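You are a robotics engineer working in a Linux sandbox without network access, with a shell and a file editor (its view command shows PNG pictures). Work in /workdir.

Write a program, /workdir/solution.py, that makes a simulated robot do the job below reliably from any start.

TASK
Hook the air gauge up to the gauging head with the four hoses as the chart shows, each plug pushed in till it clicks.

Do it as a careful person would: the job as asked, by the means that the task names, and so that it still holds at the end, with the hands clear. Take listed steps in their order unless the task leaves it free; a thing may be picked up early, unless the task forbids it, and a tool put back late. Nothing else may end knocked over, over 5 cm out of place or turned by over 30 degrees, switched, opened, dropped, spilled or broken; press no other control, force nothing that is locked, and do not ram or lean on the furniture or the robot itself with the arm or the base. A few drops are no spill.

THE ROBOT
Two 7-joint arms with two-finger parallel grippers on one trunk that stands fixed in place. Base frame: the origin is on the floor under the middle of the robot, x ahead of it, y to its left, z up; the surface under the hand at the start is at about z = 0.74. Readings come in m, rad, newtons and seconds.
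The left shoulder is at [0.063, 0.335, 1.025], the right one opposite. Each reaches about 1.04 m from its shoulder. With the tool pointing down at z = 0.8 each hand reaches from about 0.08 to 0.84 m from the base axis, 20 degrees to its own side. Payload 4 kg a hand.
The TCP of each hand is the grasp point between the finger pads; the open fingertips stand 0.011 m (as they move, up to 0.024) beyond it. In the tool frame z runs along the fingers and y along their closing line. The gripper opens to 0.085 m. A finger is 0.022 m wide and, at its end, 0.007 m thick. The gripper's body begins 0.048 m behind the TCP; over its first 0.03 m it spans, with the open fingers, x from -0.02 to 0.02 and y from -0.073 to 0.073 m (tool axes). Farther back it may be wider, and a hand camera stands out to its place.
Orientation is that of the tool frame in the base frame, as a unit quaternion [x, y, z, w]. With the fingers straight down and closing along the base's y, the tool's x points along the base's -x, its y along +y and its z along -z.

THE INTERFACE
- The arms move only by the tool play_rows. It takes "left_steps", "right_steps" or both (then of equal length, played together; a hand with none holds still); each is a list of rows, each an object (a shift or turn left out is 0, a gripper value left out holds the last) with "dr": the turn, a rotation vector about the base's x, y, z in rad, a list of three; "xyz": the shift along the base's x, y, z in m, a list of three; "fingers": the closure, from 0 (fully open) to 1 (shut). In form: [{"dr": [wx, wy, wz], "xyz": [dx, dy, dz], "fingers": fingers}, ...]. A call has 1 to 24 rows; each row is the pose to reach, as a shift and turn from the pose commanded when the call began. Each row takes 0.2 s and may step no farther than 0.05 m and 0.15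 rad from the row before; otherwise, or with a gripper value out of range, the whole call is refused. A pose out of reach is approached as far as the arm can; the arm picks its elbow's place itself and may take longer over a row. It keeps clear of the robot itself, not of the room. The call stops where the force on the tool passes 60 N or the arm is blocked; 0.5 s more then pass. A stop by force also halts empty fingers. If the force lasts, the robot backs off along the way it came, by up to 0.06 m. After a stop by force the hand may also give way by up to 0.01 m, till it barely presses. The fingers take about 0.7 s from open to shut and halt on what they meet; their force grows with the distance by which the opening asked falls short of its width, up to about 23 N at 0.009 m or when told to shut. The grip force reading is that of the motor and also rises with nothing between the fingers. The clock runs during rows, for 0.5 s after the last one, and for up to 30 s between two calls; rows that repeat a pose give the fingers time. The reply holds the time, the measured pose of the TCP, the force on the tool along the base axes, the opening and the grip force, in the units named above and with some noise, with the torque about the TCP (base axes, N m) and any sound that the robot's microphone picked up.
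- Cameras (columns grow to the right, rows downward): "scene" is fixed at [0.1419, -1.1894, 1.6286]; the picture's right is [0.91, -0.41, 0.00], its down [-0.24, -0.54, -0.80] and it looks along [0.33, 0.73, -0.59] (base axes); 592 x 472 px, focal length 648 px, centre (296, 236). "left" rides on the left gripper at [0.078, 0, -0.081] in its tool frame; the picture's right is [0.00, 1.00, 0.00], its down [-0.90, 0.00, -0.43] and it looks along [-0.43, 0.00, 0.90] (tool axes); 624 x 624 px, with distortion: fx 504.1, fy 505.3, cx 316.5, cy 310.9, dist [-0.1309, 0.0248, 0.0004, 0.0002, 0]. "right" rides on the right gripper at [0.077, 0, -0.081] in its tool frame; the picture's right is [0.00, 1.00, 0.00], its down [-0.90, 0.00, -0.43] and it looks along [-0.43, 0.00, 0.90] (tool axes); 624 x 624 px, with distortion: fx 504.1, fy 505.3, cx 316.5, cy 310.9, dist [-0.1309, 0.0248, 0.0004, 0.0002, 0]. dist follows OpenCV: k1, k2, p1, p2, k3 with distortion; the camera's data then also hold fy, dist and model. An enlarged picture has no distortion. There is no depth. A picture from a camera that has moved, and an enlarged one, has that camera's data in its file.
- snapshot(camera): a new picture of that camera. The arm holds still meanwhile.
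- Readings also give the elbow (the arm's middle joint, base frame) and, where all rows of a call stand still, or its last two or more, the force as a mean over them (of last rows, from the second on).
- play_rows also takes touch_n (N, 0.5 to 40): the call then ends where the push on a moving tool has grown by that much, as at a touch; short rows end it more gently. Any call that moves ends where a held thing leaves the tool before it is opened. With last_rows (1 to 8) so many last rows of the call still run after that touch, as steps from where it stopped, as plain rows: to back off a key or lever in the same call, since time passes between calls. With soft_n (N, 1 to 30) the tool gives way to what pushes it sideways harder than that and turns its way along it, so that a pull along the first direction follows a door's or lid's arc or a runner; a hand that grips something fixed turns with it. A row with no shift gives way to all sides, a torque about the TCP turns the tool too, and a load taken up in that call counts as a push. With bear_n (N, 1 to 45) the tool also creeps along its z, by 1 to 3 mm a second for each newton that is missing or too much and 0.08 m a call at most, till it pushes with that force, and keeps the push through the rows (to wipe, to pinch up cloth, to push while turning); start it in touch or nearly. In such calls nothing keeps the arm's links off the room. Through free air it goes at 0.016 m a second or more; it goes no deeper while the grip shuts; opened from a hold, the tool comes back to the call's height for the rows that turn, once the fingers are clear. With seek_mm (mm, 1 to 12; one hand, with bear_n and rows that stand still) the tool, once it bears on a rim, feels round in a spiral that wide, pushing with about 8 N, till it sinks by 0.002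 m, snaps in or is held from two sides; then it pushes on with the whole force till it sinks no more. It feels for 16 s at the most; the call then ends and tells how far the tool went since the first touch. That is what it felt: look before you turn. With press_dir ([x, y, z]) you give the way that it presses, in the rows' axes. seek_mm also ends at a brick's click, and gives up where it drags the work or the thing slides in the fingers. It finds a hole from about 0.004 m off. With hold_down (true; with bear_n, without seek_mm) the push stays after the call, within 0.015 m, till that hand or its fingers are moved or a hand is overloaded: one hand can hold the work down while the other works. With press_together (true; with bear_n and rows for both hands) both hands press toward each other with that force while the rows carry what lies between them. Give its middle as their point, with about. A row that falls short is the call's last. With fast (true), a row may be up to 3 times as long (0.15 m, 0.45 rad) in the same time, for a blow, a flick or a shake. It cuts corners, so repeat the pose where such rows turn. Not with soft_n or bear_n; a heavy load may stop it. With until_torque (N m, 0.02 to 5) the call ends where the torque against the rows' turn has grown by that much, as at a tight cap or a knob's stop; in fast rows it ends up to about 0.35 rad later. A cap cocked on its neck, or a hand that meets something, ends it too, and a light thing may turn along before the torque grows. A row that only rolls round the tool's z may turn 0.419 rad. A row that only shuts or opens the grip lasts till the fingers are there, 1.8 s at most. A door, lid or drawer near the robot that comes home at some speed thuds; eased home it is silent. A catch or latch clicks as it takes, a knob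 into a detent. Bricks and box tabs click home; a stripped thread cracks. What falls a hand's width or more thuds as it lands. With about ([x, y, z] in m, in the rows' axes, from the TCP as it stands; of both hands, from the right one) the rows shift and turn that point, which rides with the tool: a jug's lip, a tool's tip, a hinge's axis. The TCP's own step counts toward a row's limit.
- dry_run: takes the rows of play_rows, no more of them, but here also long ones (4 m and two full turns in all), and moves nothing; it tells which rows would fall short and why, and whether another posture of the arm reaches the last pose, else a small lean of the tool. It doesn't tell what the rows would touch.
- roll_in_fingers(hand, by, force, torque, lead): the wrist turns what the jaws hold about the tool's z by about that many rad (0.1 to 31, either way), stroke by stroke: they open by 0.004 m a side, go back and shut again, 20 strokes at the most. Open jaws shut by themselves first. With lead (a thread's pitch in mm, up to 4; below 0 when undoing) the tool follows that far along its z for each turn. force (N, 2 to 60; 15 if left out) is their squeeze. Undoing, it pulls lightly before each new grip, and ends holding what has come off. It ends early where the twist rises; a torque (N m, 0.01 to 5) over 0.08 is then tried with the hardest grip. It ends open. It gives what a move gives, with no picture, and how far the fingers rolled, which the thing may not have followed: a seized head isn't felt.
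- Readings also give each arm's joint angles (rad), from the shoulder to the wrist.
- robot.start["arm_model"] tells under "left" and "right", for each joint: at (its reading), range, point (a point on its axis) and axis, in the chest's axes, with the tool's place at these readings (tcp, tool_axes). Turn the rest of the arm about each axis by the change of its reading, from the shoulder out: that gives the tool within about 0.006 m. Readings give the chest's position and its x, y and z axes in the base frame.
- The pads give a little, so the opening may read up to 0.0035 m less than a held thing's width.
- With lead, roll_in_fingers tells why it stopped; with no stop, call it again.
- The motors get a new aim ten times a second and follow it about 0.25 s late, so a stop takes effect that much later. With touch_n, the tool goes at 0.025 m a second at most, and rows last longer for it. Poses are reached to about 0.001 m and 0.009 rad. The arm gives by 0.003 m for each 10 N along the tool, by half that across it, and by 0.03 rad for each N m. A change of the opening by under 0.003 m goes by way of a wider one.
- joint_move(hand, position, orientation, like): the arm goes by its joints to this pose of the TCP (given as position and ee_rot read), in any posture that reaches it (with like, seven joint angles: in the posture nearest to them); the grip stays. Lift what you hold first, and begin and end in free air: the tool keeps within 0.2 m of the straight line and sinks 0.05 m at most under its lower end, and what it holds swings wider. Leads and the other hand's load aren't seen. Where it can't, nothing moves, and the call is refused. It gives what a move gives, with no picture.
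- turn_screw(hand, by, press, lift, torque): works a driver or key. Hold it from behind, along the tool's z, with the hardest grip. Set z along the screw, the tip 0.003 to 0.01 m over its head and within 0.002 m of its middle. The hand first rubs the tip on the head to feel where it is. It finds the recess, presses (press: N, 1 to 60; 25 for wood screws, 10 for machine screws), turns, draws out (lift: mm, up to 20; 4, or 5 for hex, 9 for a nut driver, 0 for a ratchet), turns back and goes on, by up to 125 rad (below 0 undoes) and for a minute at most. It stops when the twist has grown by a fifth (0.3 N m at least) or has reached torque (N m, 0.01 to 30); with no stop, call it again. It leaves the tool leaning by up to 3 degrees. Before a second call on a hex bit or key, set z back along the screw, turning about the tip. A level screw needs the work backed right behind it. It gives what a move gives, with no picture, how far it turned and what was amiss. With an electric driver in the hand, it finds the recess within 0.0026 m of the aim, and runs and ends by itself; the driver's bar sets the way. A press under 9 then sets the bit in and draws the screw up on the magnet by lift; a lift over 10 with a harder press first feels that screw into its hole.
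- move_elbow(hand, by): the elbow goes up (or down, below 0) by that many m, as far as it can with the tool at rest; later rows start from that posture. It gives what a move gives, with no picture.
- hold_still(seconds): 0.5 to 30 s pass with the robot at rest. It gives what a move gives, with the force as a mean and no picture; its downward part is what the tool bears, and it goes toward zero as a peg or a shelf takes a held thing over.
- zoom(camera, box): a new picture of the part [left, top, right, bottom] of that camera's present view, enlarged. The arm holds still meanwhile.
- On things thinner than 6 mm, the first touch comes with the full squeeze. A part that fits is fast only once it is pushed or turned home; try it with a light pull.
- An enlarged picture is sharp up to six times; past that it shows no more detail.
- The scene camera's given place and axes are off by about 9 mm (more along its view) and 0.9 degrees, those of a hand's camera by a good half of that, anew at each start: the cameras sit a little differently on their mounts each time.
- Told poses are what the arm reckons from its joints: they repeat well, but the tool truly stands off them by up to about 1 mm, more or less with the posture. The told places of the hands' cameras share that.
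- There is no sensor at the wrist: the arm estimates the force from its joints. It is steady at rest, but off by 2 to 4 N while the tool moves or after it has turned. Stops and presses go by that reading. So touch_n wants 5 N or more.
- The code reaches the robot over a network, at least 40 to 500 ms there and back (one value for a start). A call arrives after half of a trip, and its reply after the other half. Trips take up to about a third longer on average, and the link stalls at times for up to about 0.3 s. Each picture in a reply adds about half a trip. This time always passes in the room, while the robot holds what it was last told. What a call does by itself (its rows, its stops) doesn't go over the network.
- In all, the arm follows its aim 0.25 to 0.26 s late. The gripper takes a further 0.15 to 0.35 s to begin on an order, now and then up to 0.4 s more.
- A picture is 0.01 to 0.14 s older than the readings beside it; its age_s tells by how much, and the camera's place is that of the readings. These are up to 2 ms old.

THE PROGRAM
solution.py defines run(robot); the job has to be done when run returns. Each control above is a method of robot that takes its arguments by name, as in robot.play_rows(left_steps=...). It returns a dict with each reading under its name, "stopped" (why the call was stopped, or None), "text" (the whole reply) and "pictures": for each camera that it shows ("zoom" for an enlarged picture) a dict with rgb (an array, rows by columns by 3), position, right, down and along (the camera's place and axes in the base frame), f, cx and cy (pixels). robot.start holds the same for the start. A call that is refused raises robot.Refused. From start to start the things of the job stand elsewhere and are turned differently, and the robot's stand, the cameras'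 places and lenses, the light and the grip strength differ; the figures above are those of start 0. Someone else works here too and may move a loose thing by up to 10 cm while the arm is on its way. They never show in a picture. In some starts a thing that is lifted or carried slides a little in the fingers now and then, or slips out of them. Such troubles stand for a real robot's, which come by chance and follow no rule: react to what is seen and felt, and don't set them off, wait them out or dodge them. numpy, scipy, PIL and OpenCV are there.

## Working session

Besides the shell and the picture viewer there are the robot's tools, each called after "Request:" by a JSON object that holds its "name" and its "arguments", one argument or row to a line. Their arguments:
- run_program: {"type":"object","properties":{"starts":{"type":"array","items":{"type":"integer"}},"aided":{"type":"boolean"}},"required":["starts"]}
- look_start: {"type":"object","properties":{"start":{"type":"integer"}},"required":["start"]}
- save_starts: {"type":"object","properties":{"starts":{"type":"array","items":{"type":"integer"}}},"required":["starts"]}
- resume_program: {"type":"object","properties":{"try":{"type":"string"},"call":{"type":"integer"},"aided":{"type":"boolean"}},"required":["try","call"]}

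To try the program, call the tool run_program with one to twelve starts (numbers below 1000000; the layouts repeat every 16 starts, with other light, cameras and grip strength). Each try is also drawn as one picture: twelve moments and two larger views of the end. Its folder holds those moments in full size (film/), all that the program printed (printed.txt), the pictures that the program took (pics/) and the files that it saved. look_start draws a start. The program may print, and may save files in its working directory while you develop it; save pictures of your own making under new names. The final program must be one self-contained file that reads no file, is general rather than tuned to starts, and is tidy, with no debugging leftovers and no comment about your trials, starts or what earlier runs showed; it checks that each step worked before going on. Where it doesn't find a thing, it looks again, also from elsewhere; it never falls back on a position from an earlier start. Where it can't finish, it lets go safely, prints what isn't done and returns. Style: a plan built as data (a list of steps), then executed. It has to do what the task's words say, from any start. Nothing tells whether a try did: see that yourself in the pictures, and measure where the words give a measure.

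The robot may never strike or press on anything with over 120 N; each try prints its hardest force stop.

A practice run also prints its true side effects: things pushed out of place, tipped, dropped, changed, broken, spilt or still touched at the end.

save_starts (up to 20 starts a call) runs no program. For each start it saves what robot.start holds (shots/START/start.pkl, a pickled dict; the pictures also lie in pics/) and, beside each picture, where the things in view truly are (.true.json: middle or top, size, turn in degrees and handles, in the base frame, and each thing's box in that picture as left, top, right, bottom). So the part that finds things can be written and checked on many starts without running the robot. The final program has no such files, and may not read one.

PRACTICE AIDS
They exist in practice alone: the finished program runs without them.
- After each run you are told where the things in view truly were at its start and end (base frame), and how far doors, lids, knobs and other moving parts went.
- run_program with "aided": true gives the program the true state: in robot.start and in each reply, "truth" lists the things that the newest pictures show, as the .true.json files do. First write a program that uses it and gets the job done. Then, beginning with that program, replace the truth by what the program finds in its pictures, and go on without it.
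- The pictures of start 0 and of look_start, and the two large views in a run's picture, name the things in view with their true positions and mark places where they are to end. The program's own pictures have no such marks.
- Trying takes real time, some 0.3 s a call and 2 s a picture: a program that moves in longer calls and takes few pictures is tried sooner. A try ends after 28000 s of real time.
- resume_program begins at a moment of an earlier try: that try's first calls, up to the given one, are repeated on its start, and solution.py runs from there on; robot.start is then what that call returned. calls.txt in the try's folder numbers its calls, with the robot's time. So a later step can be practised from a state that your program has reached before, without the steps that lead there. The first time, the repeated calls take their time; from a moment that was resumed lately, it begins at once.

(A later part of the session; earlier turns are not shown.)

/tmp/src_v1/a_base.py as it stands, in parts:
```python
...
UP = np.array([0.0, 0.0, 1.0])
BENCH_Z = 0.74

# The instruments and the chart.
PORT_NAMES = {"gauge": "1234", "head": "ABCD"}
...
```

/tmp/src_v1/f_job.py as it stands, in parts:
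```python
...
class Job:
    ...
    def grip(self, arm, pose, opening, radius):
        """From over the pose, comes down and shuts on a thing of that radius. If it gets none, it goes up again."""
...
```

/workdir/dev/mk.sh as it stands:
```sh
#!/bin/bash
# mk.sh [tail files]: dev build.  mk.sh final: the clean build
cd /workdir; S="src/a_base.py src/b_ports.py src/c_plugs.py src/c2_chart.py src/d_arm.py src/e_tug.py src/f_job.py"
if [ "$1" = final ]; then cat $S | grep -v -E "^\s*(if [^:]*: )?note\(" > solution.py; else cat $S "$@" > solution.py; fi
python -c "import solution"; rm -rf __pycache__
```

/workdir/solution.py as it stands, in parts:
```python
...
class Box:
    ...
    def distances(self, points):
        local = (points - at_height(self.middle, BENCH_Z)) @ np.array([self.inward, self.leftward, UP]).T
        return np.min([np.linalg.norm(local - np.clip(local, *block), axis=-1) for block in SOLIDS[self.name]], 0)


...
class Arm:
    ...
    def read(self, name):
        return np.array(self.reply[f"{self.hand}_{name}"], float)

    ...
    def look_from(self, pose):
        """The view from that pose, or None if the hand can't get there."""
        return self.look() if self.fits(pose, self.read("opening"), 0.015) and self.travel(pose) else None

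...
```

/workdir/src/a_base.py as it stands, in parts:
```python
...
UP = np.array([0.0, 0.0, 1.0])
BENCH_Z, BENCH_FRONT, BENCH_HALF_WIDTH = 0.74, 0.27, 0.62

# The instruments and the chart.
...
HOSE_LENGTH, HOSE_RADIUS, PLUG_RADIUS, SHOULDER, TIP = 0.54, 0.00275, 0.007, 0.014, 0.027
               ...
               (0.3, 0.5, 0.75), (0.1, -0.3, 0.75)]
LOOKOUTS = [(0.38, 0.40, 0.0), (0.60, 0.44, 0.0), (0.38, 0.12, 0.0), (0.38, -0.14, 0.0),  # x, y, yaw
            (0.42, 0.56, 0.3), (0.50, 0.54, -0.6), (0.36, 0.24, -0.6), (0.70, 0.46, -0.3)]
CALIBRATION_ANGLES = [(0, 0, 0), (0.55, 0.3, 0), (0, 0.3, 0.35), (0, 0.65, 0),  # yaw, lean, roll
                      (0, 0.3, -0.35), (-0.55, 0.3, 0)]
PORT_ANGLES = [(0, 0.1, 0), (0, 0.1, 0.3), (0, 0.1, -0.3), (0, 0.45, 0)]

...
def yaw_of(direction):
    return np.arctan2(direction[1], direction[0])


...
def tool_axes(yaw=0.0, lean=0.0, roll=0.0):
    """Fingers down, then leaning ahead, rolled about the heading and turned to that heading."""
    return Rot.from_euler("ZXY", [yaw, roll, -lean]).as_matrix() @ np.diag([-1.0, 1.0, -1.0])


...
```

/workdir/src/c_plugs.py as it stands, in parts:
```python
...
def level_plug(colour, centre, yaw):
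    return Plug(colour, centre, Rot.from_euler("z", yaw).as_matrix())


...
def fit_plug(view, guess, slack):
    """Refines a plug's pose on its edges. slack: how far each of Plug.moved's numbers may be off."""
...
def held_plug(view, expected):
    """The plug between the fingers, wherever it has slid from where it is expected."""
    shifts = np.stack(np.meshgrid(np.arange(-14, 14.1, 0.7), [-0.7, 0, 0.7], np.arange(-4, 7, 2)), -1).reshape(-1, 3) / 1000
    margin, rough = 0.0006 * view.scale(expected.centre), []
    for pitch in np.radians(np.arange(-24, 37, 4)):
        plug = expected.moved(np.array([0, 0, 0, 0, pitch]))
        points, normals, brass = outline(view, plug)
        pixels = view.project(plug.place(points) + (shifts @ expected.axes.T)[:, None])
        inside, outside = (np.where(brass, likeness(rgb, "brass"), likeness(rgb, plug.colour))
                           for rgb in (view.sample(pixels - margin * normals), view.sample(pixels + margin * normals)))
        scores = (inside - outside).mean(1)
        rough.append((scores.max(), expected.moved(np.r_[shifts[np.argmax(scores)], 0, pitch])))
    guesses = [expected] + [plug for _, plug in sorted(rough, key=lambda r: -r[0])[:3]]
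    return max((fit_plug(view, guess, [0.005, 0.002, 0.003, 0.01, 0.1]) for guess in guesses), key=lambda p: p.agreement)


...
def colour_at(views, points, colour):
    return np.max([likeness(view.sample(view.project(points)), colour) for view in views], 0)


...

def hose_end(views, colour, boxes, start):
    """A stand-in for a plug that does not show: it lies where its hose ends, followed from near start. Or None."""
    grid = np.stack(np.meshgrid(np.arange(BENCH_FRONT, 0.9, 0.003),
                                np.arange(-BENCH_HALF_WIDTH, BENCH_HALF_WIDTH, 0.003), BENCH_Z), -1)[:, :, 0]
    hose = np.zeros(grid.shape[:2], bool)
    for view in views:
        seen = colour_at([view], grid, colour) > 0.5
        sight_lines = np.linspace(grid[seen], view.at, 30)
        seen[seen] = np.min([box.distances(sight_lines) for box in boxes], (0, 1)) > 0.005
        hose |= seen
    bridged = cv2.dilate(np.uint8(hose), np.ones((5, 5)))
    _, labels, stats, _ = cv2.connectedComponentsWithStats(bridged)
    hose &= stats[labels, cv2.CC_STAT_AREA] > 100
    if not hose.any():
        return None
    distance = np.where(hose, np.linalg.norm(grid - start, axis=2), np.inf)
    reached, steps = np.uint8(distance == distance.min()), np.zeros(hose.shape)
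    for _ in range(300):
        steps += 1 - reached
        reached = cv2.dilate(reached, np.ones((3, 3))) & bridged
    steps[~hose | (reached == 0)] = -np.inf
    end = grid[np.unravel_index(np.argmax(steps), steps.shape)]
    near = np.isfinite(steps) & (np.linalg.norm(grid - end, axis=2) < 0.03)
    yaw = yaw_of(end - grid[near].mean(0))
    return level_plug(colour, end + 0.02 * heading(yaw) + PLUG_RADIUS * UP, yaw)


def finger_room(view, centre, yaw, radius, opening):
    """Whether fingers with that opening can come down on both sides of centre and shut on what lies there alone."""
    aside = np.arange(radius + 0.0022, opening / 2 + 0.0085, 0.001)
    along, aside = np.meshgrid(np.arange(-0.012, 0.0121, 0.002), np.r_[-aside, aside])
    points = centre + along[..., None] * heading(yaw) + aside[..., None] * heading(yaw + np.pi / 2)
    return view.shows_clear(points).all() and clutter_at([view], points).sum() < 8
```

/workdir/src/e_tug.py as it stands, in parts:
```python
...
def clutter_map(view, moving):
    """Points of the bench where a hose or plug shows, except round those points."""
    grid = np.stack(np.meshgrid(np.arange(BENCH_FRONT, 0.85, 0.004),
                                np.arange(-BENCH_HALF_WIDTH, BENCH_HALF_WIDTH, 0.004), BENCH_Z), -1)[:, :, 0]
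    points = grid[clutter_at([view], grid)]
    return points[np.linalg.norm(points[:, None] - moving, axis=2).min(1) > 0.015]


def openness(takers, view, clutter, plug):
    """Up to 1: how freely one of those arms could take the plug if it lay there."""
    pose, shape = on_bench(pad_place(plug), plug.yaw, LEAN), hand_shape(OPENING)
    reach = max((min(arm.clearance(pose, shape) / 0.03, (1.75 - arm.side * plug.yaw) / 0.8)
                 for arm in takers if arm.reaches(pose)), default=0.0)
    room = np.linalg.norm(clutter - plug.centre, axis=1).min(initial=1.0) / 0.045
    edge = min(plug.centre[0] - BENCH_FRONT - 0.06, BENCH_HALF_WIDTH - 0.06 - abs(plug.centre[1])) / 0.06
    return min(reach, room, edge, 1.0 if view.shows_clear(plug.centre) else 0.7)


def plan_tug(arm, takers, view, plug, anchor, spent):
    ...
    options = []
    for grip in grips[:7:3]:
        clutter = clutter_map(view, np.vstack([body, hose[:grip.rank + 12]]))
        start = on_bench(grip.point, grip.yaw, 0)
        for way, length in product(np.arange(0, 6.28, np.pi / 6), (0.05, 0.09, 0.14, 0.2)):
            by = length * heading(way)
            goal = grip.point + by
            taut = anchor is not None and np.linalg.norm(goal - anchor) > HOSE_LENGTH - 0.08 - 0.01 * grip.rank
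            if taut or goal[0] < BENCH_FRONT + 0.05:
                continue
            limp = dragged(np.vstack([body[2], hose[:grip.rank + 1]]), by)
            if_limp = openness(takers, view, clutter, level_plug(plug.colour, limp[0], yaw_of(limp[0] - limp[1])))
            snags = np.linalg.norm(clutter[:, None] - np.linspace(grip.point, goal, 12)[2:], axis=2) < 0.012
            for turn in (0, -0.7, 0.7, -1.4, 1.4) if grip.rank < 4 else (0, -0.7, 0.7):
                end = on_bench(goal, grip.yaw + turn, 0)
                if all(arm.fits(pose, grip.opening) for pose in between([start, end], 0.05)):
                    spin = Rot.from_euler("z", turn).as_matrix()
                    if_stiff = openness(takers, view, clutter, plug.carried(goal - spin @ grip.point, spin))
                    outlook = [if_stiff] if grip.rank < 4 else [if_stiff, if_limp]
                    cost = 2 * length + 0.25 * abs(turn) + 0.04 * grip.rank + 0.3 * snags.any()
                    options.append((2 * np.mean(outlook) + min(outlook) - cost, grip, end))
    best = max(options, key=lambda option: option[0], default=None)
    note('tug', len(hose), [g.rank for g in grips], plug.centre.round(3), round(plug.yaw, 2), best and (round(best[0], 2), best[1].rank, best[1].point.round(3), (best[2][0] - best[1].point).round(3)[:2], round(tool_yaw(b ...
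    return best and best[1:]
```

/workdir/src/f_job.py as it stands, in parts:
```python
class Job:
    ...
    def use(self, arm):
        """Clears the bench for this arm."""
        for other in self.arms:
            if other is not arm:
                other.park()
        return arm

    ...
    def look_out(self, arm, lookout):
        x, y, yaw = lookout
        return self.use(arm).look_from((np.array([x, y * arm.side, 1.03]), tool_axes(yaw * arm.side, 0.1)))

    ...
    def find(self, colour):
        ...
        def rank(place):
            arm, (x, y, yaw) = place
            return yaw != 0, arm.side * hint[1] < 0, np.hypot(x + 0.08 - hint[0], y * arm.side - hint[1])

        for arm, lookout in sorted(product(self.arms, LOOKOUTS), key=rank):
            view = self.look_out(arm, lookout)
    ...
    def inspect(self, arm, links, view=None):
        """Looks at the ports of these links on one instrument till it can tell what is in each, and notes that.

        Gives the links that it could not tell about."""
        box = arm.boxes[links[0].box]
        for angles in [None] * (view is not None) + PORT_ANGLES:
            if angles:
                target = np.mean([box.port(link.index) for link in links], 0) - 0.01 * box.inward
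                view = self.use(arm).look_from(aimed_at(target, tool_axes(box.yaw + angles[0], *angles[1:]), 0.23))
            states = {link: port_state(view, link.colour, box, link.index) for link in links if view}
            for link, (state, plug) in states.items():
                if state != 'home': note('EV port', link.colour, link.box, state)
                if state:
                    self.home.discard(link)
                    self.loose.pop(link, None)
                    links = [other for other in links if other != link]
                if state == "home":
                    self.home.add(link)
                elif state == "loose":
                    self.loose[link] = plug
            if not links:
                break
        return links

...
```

View /tmp/a.png

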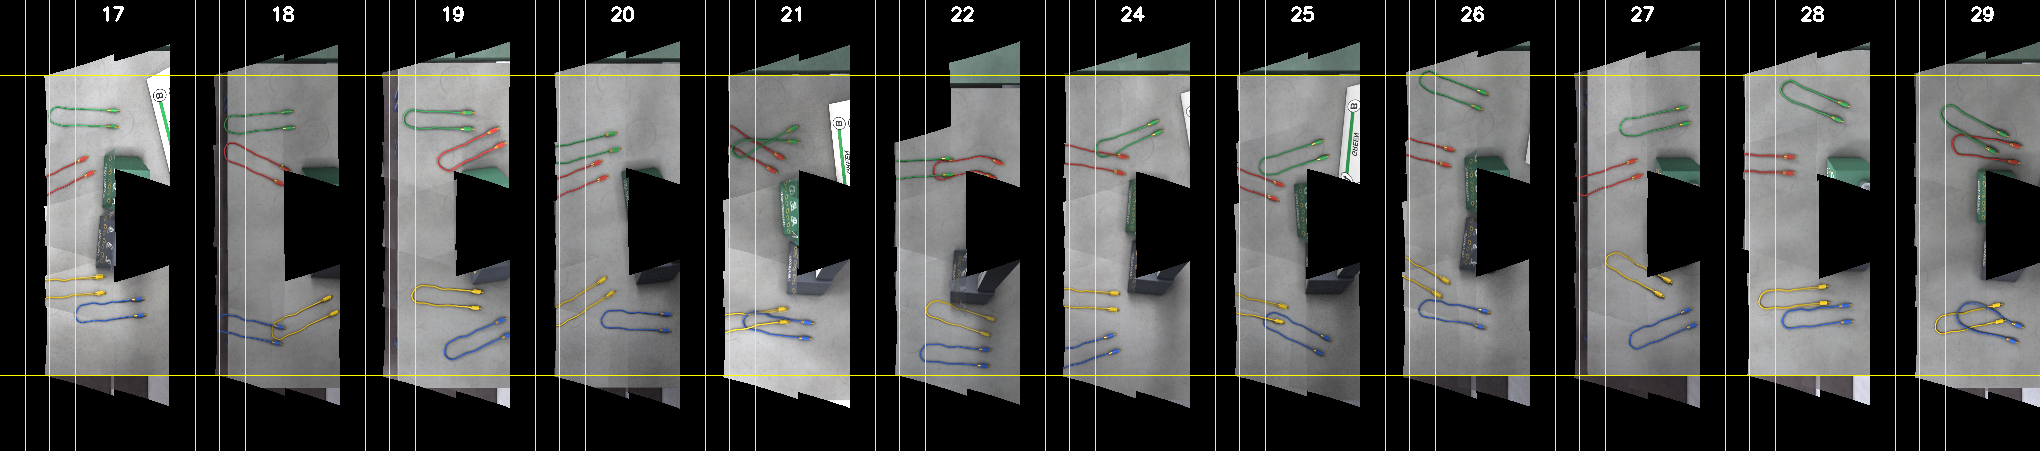

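```bash
cd /workdir; python - <<'E'
def sub(f, a, b):
    s=open(f).read(); assert a in s, (f,a); open(f,'w').write(s.replace(a,b,1))
A='src/a_base.py'; C='src/c_plugs.py'; T='src/e_tug.py'; J='src/f_job.py'
sub(A,'BENCH_Z, BENCH_FRONT, BENCH_HALF_WIDTH = 0.74, 0.27, 0.62\n','BENCH_Z = 0.74\nSAFE_X, SAFE_Y = 0.34, 0.55  # the bench reaches at least this near and this far aside\n')
sub(A,'''LOOKOUTS = [(0.38, 0.40, 0.0), (0.60, 0.44, 0.0), (0.38, 0.12, 0.0), (0.38, -0.14, 0.0),  # x, y, yaw
            (0.42, 0.56, 0.3), (0.50, 0.54, -0.6), (0.36, 0.24, -0.6), (0.70, 0.46, -0.3)]
''','''LOOKOUTS = [(0.38, 0.40, 0, 0.1), (0.60, 0.44, 0, 0.1), (0.38, 0.12, 0, 0.1), (0.38, -0.14, 0, 0.1)]  # x, y, yaw, lean
MORE_LOOKOUTS = [(0.34, 0.12, 0, -0.25), (0.34, 0.42, 0, -0.25), (0.42, 0.56, 0.3, 0.1), (0.50, 0.54, -0.6, 0.1),
                 (0.36, 0.24, -0.6, 0.1), (0.70, 0.46, -0.3, 0.1)]
''')
sub(A,'''PORT_ANGLES = [(0, 0.1, 0), (0, 0.1, 0.3), (0, 0.1, -0.3), (0, 0.45, 0)]''','''PORT_ANGLES = [(0.1, 0), (0.1, 0.3), (0.1, -0.3), (0.45, 0)]  # lean, roll''')
sub(J,'tool_axes(box.yaw + angles[0], *angles[1:])','tool_axes(box.yaw, *angles)')
sub(J,'''        x, y, yaw = lookout
        return self.use(arm).look_from((np.array([x, y * arm.side, 1.03]), tool_axes(yaw * arm.side, 0.1)))''','''        x, y, yaw, lean = lookout
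        return self.use(arm).look_from((np.array([x, y * arm.side, 1.03]), tool_axes(yaw * arm.side, lean)))''')
sub(J,'''            arm, (x, y, yaw) = place
            return yaw != 0, arm.side * hint[1] < 0, np.hypot(x + 0.08 - hint[0], y * arm.side - hint[1])

        for arm, lookout in sorted(product(self.arms, LOOKOUTS), key=rank):''','''            arm, lookout = place
            distance = np.hypot(lookout[0] + 0.08 - hint[0], lookout[1] * arm.side - hint[1])
            return arm.side * hint[1] < 0, lookout in MORE_LOOKOUTS, distance

        for arm, lookout in sorted(product(self.arms, LOOKOUTS + MORE_LOOKOUTS), key=rank):''')
s=open(C).read(); i=s.index('def hose_end'); j=s.index('def finger_room')
s=s[:i]+'''def bench_grid(step):
    x, y = np.meshgrid(np.arange(0.15, 0.9, step), np.arange(-0.7, 0.7, step))
    return np.stack([x, y, np.full_like(x, BENCH_Z)], -1)


def hose_end(views, colour, boxes, start):
    """A stand-in for a plug that does not show: it lies where its hose ends, followed from near start. Or None."""
    grid = bench_grid(0.003)
    hose = np.zeros(grid.shape[:2], bool)
    for view in views:
        seen = colour_at([view], grid, colour) > 0.5
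        sight_lines = np.linspace(grid[seen], view.at, 30)
        seen[seen] = np.min([box.distances(sight_lines) for box in boxes], (0, 1)) > 0.005
        hose |= seen & (cv2.blur(np.float32(seen), (13, 13)) < 0.6)
    bridged = cv2.dilate(np.uint8(hose), np.ones((5, 5)))
    _, labels, stats, _ = cv2.connectedComponentsWithStats(bridged)
    hose &= stats[labels, cv2.CC_STAT_AREA] > 150
    if not hose.any():
        return None
    distance = np.where(hose, np.linalg.norm(grid - start, axis=2), np.inf)
    reached, steps = np.uint8(distance == distance.min()), np.zeros(hose.shape)
    for _ in range(300):
        steps += 1 - reached
        reached = cv2.dilate(reached, np.ones((3, 3))) & bridged
    hose &= reached > 0
    points = grid[hose]
    near = np.linalg.norm(points[:, None] - points, axis=2) < 0.03
    outward = points - near @ points / near.sum(1, keepdims=True)
    end = np.argmax(steps[hose] * np.linalg.norm(outward, axis=1))
    return level_plug(colour, points[end] + PLUG_RADIUS * UP, yaw_of(outward[end]))


'''+s[j:]
open(C,'w').write(s)
sub(C,'''    shifts = np.stack(np.meshgrid(np.arange(-14, 14.1, 0.7), [-0.7, 0, 0.7], np.arange(-4, 7, 2)), -1).reshape(-1, 3) / 1000
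''','''    shifts = np.array(list(product(np.arange(-14, 14.1, 0.7), [-0.7, 0, 0.7], np.arange(-4, 7, 2)))) / 1000
''')
sub(C,'''    return max((fit_plug(view, guess, [0.005, 0.002, 0.003, 0.01, 0.1]) for guess in guesses), key=lambda p: p.agreement)
''','''    plugs = [fit_plug(view, guess, [0.005, 0.002, 0.003, 0.01, 0.1]) for guess in guesses]
    return max(plugs, key=lambda plug: plug.agreement)
''')
sub(T,'''    grid = np.stack(np.meshgrid(np.arange(BENCH_FRONT, 0.85, 0.004),
                                np.arange(-BENCH_HALF_WIDTH, BENCH_HALF_WIDTH, 0.004), BENCH_Z), -1)[:, :, 0]
''','''    grid = bench_grid(0.004)
''')
sub(T,'''    edge = min(plug.centre[0] - BENCH_FRONT - 0.06, BENCH_HALF_WIDTH - 0.06 - abs(plug.centre[1])) / 0.06
''','''    edge = min(plug.centre[0] - SAFE_X, SAFE_Y - abs(plug.centre[1])) / 0.07
''')
sub(T,'if taut or goal[0] < BENCH_FRONT + 0.05:','if taut or goal[0] < min(SAFE_X, grip.point[0]):')
sub(T,'cost = 2 * length +','cost = 1.5 * length +')
E
dev/mk.sh final; awk 'length>120{print FNR": "$0}' solution.py; python dev/t_tug.py | grep -c tug
```

```text
12
```

View /tmp/a.png

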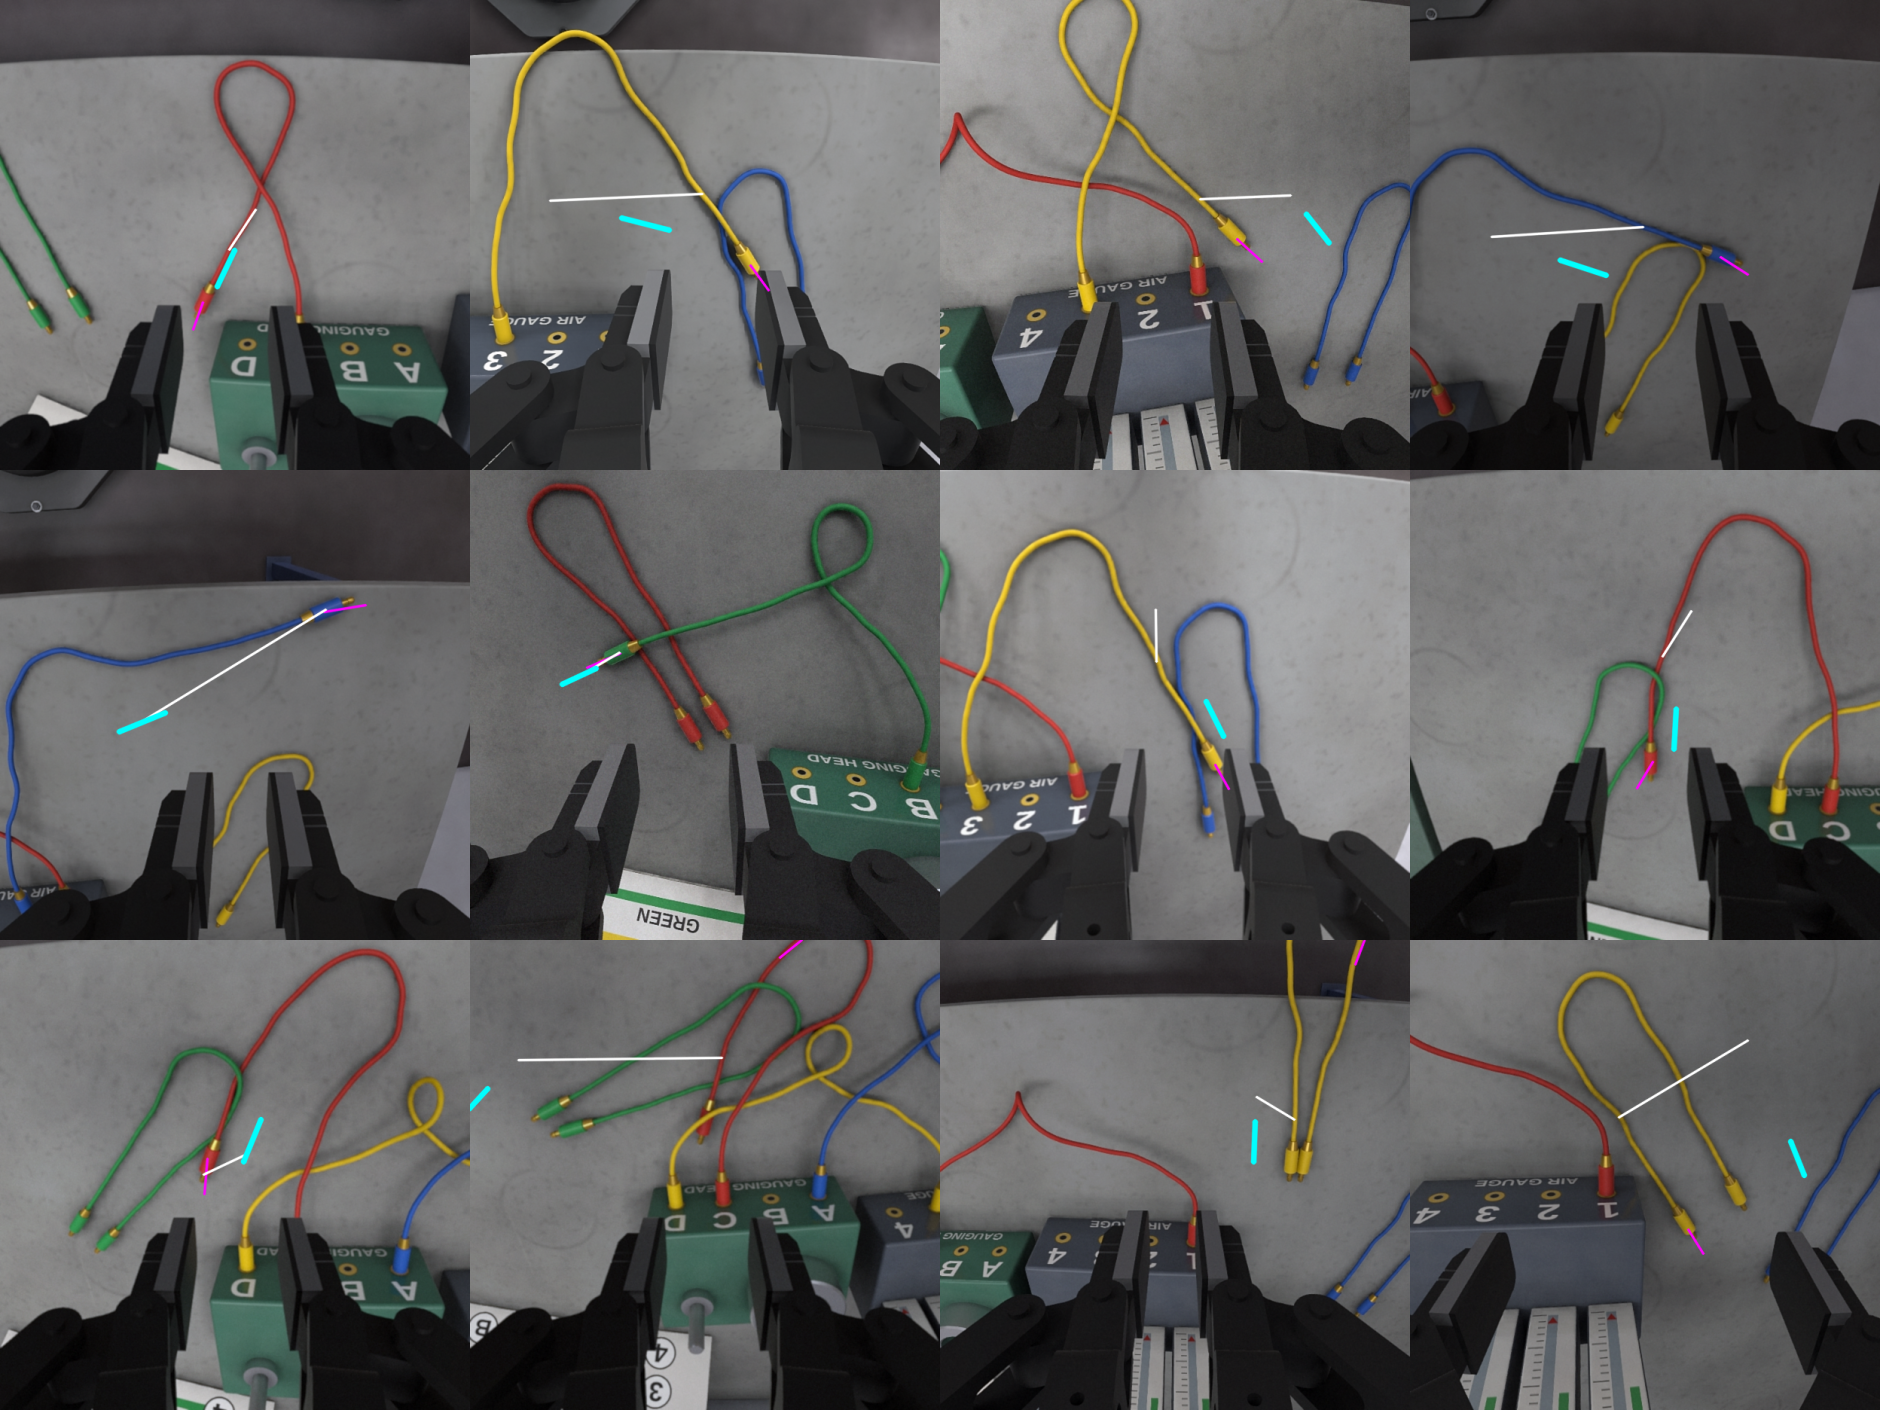

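```bash
cd /workdir; wc -l src/*; cat src/a_base.py src/b_ports.py
```

```text
  164 src/a_base.py
  125 src/b_ports.py
   70 src/c2_chart.py
  267 src/c_plugs.py
  253 src/d_arm.py
   84 src/e_tug.py
  380 src/f_job.py
 1343 total
"""Hooks the air gauge up to the gauging head with four hoses, as the chart shows.

Each hand camera is first calibrated on the instruments' ports and the chart is read. Then, plug by plug:
find it, take it from the bench, measure it in the fingers against its port and push it in till it clicks.
At the end every port is looked at, and what is not home is done again.
"""
from collections import namedtuple
from itertools import product

import cv2
import numpy as np
from scipy.optimize import least_squares, linear_sum_assignment
from scipy.spatial.transform import Rotation as Rot

UP = np.array([0.0, 0.0, 1.0])
BENCH_Z = 0.74
SAFE_X, SAFE_Y = 0.34, 0.55  # the bench reaches at least this near and this far aside

# The instruments and the chart.
PORT_NAMES = {"gauge": "1234", "head": "ABCD"}
PORT_HEIGHT, PORT_PITCH, RING_RADIUS, BORE_RADIUS, LABEL_HEIGHT = 0.040, 0.050, 0.009, 0.004, 0.030
BAR_LENGTH, CIRCLE_RADIUS, SHEET_FOOT = 4.2, 0.42, 3.6  # on the chart, in row spacings
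SOLIDS = {  # blocks, by two corners (inward from the front, leftward, up from the bench)
    "gauge": [((0, -0.105, 0), (0.14, 0.105, 0.09)), ((0.075, -0.095, 0), (0.135, 0.095, 0.32))],
    "head": [((0, -0.105, 0), (0.14, 0.105, 0.09)), ((0.03, -0.075, 0), (0.125, 0.095, 0.155))],
    "chart": [((0, -0.215, 0), (0.25, 0.215, 0.09)), ((0.03, -0.215, 0), (0.25, 0.215, 0.29))],
}

# The hoses and their plugs.
COLOURS = ("red", "yellow", "green", "blue")
HUES = {"red": 2.0, "yellow": 48.0, "green": 138.0, "blue": 222.0, "brass": 45.0}
HOSE_LENGTH, HOSE_RADIUS, PLUG_RADIUS, SHOULDER, TIP = 0.54, 0.00275, 0.007, 0.014, 0.027
PLUG_PARTS = (  # solids of revolution: (material, [(place along the axis from the body's middle, radius), ...])
    ("hose", [(-0.036, HOSE_RADIUS), (-0.024, HOSE_RADIUS)]),
    ("brass", [(-0.024, 0.004), (-SHOULDER, 0.0055)]),
    ("body", [(-SHOULDER, 0.006), (-0.013, PLUG_RADIUS), (0.013, PLUG_RADIUS), (SHOULDER, 0.006)]),
    ("brass", [(SHOULDER, 0.0032), (0.025, 0.0032), (TIP, 0.0017)]),
)
PROBES = {  # points (mm along, sideways, toward the camera) for the rough search, by what should show there
    "body": [(s, t, 4) for s in (-11, -4, 4, 11) for t in (-5, 0, 5)] + [(12, 0, 7), (-12, 0, 7)],
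    "brass": [(-17, -3, 4), (-17, 3, 4), (-17, 0, 5), (-21, 0, 4), (23, 0, 3), (25, 0, 2)],
    "hose": [(-29, 0, 2), (-34, 0, 2)],
    "beside": [(s, t, 0) for s, aside in ((-28, 5.5), (-21, 7), (-8, 9.5), (0, 9.5), (8, 9.5), (19, 6), (23, 6))
               for t in (-aside, aside)],
    "ahead": [(33, 0, 0), (35, -3, 0), (35, 3, 0), (40, 0, 0)],
}
EDGE_INSET = 0.4  # pixels by which blur draws a coloured edge inward

# The robot.
SIDE = {"left": 1.0, "right": -1.0}
FULL_OPENING, FINGERTIP, PAD_HALF, WRIST = 0.085, 0.0235, 0.011, 0.31
CAMERA_AT, CAMERA_ALONG = np.array([0.078, 0.0, -0.081]), np.array([-0.43, 0.0, 0.903])
FINGERS_ROW = 356  # of a hand camera's picture: the fingers may hide what shows below it
STIFFNESS = 2500.0  # N/m at the tool
POSTURE = [-1.3, 0.75, -1.5, 1.7, -2.3, -1.1, -0.3]  # elbow out and wrist flipped: no joint near its end
ELBOW_OUT = 1.0  # rad from straight up, about the line from shoulder to wrist

# The way of working.
LEAN = 0.26  # of the hand on a plug, so that the finger links clear the instrument's face
HELD_AT = np.array([-0.003, 0.0, 0.020])  # a held plug's middle in the tool frame
CARRY_Z, HOVER, STANDOFF = 0.87, 0.078, 0.041
OPENING, OPENINGS = 0.028, (0.028, 0.020, 0.014)  # of the fingers: as a rule, and where there is less room
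AIMS = [(0, 0.0005), (0, 0.0015), (0, -0.001), (0.0015, 0.0005), (-0.0015, 0.0005)]  # leftward, up from a port
PUSHES = (8, 12, 15, 17, 19, 22, 25, 28)  # N, in turn till the plug clicks
SURE = 0.65  # the agreement from which on a plug counts as found
ROUNDS = 3

# Places to look from; y and yaw count toward the arm's own side.
OVERVIEWS = [(0.38, 0.12, 0.35), (0.38, -0.1, 0.35), (0.36, 0.2, 0.2), (0.36, -0.16, 0.2),  # x, y, lean
             (0.4, 0.0, 0.5), (0.34, 0.04, 0.1), (0.42, 0.16, 0.55), (0.42, -0.12, 0.55)]
CHART_VIEWS = [(0.3, 0, 0.75), (0.36, 0.15, 0.65), (0.2, 0.1, 0.8), (0.45, -0.2, 0.75),  # y, yaw, lean
               (0.3, 0.5, 0.75), (0.1, -0.3, 0.75)]
LOOKOUTS = [(0.38, 0.40, 0, 0.1), (0.60, 0.44, 0, 0.1), (0.38, 0.12, 0, 0.1), (0.38, -0.14, 0, 0.1)]  # x, y, yaw, lean
MORE_LOOKOUTS = [(0.34, 0.12, 0, -0.25), (0.34, 0.42, 0, -0.25), (0.42, 0.56, 0.3, 0.1), (0.50, 0.54, -0.6, 0.1),
                 (0.36, 0.24, -0.6, 0.1), (0.70, 0.46, -0.3, 0.1)]
CALIBRATION_ANGLES = [(0, 0, 0), (0.55, 0.3, 0), (0, 0.3, 0.35), (0, 0.65, 0),  # yaw, lean, roll
                      (0, 0.3, -0.35), (-0.55, 0.3, 0)]
PORT_ANGLES = [(0.1, 0), (0.1, 0.3), (0.1, -0.3), (0.45, 0)]  # lean, roll

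Step = namedtuple("Step", "words action arguments")
Link = namedtuple("Link", "colour box index")  # a plug of this colour belongs in this port
Grip = namedtuple("Grip", "rank point yaw opening radius")  # rank: centimetres along the hose, 0 on the plug


class Trouble(Exception):
    """A step could not be done."""


def unit(v):
    return np.asarray(v, float) / np.linalg.norm(v)


def heading(yaw):
    return np.array([np.cos(yaw), np.sin(yaw), 0.0])


def yaw_of(direction):
    return np.arctan2(direction[1], direction[0])


def at_height(point, z):
    return np.r_[point[:2], z]


def tool_axes(yaw=0.0, lean=0.0, roll=0.0):
    """Fingers down, then leaning ahead, rolled about the heading and turned to that heading."""
    return Rot.from_euler("ZXY", [yaw, roll, -lean]).as_matrix() @ np.diag([-1.0, 1.0, -1.0])


class View:
    """A picture with its camera, corrected by the mounting error (shift, turn) found for it."""

    def __init__(self, picture, mount, gain):
        self.rgb = picture["rgb"].astype(np.float32) * np.float32(gain)
        self.told_at = np.asarray(picture["position"], float)
        self.told_axes = np.array([picture["right"], picture["down"], picture["along"]], float).T
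        self.focal = np.array([picture["f"], picture.get("fy", picture["f"])], float)
        self.centre = np.array([picture["cx"], picture["cy"]], float)
        self.dist = np.asarray(picture.get("dist", np.zeros(5)), float)
        self.set_mount(mount)

    def set_mount(self, mount):
        self.at = self.told_at + self.told_axes @ mount[:3]
        self.axes = self.told_axes @ Rot.from_rotvec(mount[3:]).as_matrix()

    def project(self, points):
        q = (np.asarray(points, float) - self.at) @ self.axes
        depth = np.maximum(q[..., 2], 1e-4)
        x, y = np.clip(q[..., 0] / depth, -1.3, 1.3), np.clip(q[..., 1] / depth, -1.3, 1.3)
        k1, k2, p1, p2, k3 = self.dist
        r2 = x * x + y * y
        gain = 1 + r2 * (k1 + r2 * (k2 + r2 * k3))
        return np.stack([x * gain + 2 * p1 * x * y + p2 * (r2 + 2 * x * x),
                         y * gain + p1 * (r2 + 2 * y * y) + 2 * p2 * x * y], -1) * self.focal + self.centre

    def scale(self, point):
        """Pixels to the metre there."""
        return self.focal[0] / np.linalg.norm(point - self.at)

    def rays(self, pixels):
        flat = (np.asarray(pixels, float).reshape(-1, 1, 2) - self.centre) / self.focal
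        flat = cv2.undistortPointsIter(flat, np.eye(3), self.dist, None, None, (3, 30, 1e-10)).reshape(-1, 2)
        return np.c_[flat, np.ones(len(flat))] @ self.axes.T

    def on_level(self, pixels, z):
        rays = self.rays(pixels)
        return self.at + rays * ((z - self.at[2]) / np.minimum(rays[:, 2], -1e-6))[:, None]

    def shows(self, points, margin=0):
        pixels = self.project(points)
        return np.all((pixels >= margin) & (pixels <= np.array(self.rgb.shape[1::-1]) - 1 - margin), -1)

    def shows_clear(self, points):
        return self.shows(points) & (self.project(points)[..., 1] < FINGERS_ROW)

    def sample(self, pixels, image=None):
        grid = np.float32(pixels).reshape(-1, *np.shape(pixels)[-2:])
        seen = cv2.remap(self.rgb if image is None else image, grid, None, cv2.INTER_LINEAR)
        return seen.reshape(*np.shape(pixels)[:-1], 3)

    def patch(self, origin, across, down, half, step):
        """The plane through origin, seen square on."""
        a, b = np.meshgrid(np.arange(-half[0], half[0] + 1) * step, np.arange(-half[1], half[1] + 1) * step)
        return self.sample(self.project(origin + a[..., None] * across + b[..., None] * down))


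def hue_and_saturation(rgb):
    hsv = cv2.cvtColor(np.float32(rgb).reshape(1, -1, 3), cv2.COLOR_RGB2HSV).reshape(rgb.shape)
    return hsv[..., 0], hsv[..., 1], hsv[..., 2]


def grey_gain(rgb):
    """Channel gains that take the colour cast out of a picture that shows mostly grey bench."""
    _, saturation, value = hue_and_saturation(rgb)
    grey = np.median(rgb[(saturation < 0.3) & (value > np.percentile(value, 35))], axis=0)
    return grey.mean() / grey


class Box:
    """An instrument (or the chart), placed by the middle of its row of ports and the heading into them."""

    def __init__(self, name, middle, yaw):
        self.name, self.middle, self.yaw = name, np.asarray(middle, float), yaw

    @property
    def inward(self):
        return heading(self.yaw)

    @property
    def leftward(self):
        return heading(self.yaw + np.pi / 2)

    def port(self, index):
        return self.middle + self.leftward * PORT_PITCH * (1.5 - index)

    def distances(self, points):
        local = (points - at_height(self.middle, BENCH_Z)) @ np.array([self.inward, self.leftward, UP]).T
        return np.min([np.linalg.norm(local - np.clip(local, *block), axis=-1) for block in SOLIDS[self.name]], 0)


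def ring_blobs(view):
    """Rough places of brass rings with a dark bore, each with the instrument that its surround tells."""
    smooth = cv2.GaussianBlur(view.rgb, (0, 0), 0.8)
    hue, saturation, value = hue_and_saturation(smooth)
    mask = ((hue > 20) & (hue < 75) & (saturation > 0.33) & (value > 25)).astype(np.uint8)
    found = []
    for contour in cv2.findContours(mask, cv2.RETR_EXTERNAL, cv2.CHAIN_APPROX_NONE)[0]:
        if len(contour) < 20:
            continue
        centre, size, angle = cv2.fitEllipse(contour)
        place = view.on_level(centre, BENCH_Z + PORT_HEIGHT)[0]
        width = max(size) / view.focal[0] * ((place - view.at) @ view.axes[:, 2])
        oval = np.pi * size[0] * size[1] / 4
        if not (0.013 < width < 0.026 and abs(cv2.contourArea(contour) - oval) < 0.12 * oval):
            continue
        turn = np.linspace(0, 2 * np.pi, 24, endpoint=False)
        rim = (np.c_[np.cos(turn), np.sin(turn)] * size / 2) @ Rot.from_euler("z", -angle, True).as_matrix()[:2, :2]
        bore, ring, face = np.median(view.sample(centre + np.multiply.outer([0.1, 0.7, 1.5], rim), smooth), axis=1)
        if bore[0] < 0.75 * ring[0]:
            found.append(("head" if face[1] > 1.15 * face[0] and face[1] > 1.05 * face[2] else "gauge", place))
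    return found


def find_boxes(view):
    """The instruments of which all four ports show."""
    blobs, boxes = ring_blobs(view), {}
    for name in ("gauge", "head"):
        points = sorted((p for n, p in blobs if n == name), key=lambda p: -p[1])
        for i, first in enumerate(points):
            for last in points[i + 3:]:
                row = [first + (last - first) * k / 3 for k in range(4)]
                if abs(np.linalg.norm(last - first) - 3 * PORT_PITCH) < 0.015 and all(
                        min(np.linalg.norm(p - q) for p in points) < 0.004 for q in row):
                    boxes[name] = Box(name, (first + last) / 2, yaw_of(first - last) - np.pi / 2)
    return boxes


def best_match(image, template):
    """Offset (pixels) of the template from the image's middle, and how well it fits there."""
    score = cv2.matchTemplate(np.float32(image), np.float32(template), cv2.TM_CCOEFF_NORMED)
    row, column = np.unravel_index(np.argmax(score), score.shape)
    if not (0 < row < score.shape[0] - 1 and 0 < column < score.shape[1] - 1):
        return np.zeros(2), 0.0
    peak = [i + 0.5 * (a - c) / min(a - 2 * b + c, -1e-9) for i, (a, b, c) in
            ((column, score[row, column - 1:column + 2]), (row, score[row - 1:row + 2, column]))]
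    return np.array(peak) - (np.array(score.shape[::-1]) - 1) / 2, float(score[row, column])


def locate_ring(view, box, index, size=0.0115, reach=0.012):
    """Where on the instrument's face the port shows, judged out to that size; or None if it is hidden."""
    step = 0.00025
    half = int(size / step)
    if not view.shows(box.port(index), 20):
        return None
    face = view.patch(box.port(index), -box.leftward, -UP, [half + int(reach / step)] * 2, step)
    radius = np.hypot(*np.mgrid[-half:half + 1, -half:half + 1]) * step
    template = cv2.GaussianBlur(np.float32((radius < RING_RADIUS) & (radius > BORE_RADIUS)), (0, 0), 2)
    offset, score = best_match(face[..., 0] - face[..., 2], template)
    return box.port(index) - step * (offset[0] * box.leftward + offset[1] * UP) if score > 0.85 else None


def ring_sightings(view, boxes):
    places = [(box.name, i, locate_ring(view, box, i)) for box in boxes.values() for i in range(4)]
    return [(name, i, view.project(place)) for name, i, place in places if place is not None]


def adjust(views, boxes, mount):
    """Fits the camera's mounting error and the instruments' places to the rings seen in all views."""
    sightings = [ring_sightings(view, boxes) for view in views]
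    names = list(boxes)
    start = np.concatenate([np.r_[boxes[n].middle[:2], boxes[n].yaw] for n in names])

    def unpack(x):
        places = (start + x[7:7 + len(start)]).reshape(-1, 3)
        return {n: Box(n, np.r_[p[:2], BENCH_Z + PORT_HEIGHT + x[6]], p[2]) for n, p in zip(names, places)}

    def misfit(x):
        fitted, slack = unpack(x), x[7 + len(start):].reshape(-1, 3)
        errors = [x[:3] / 0.006, x[3:6] / 0.01, x[6:7] / 0.001, x[7:7 + len(start)] / 0.1, slack.ravel() / 0.0004]
        for view, seen, shift in zip(views, sightings, slack):
            view.set_mount(x[:6])
            errors += [(view.project(fitted[n].port(i) + shift) - pixel) / 0.25 for n, i, pixel in seen]
        return np.concatenate(errors)

    fit = least_squares(misfit, np.r_[mount, np.zeros(1 + len(start) + 3 * len(views))],
                        x_scale=0.001, loss="soft_l1", f_scale=2.0)
    misfit(fit.x)
    spread = np.sqrt(np.diag(np.linalg.inv(fit.jac.T @ fit.jac))[:3]).max()
    return fit.x[:6], unpack(fit.x), spread
```

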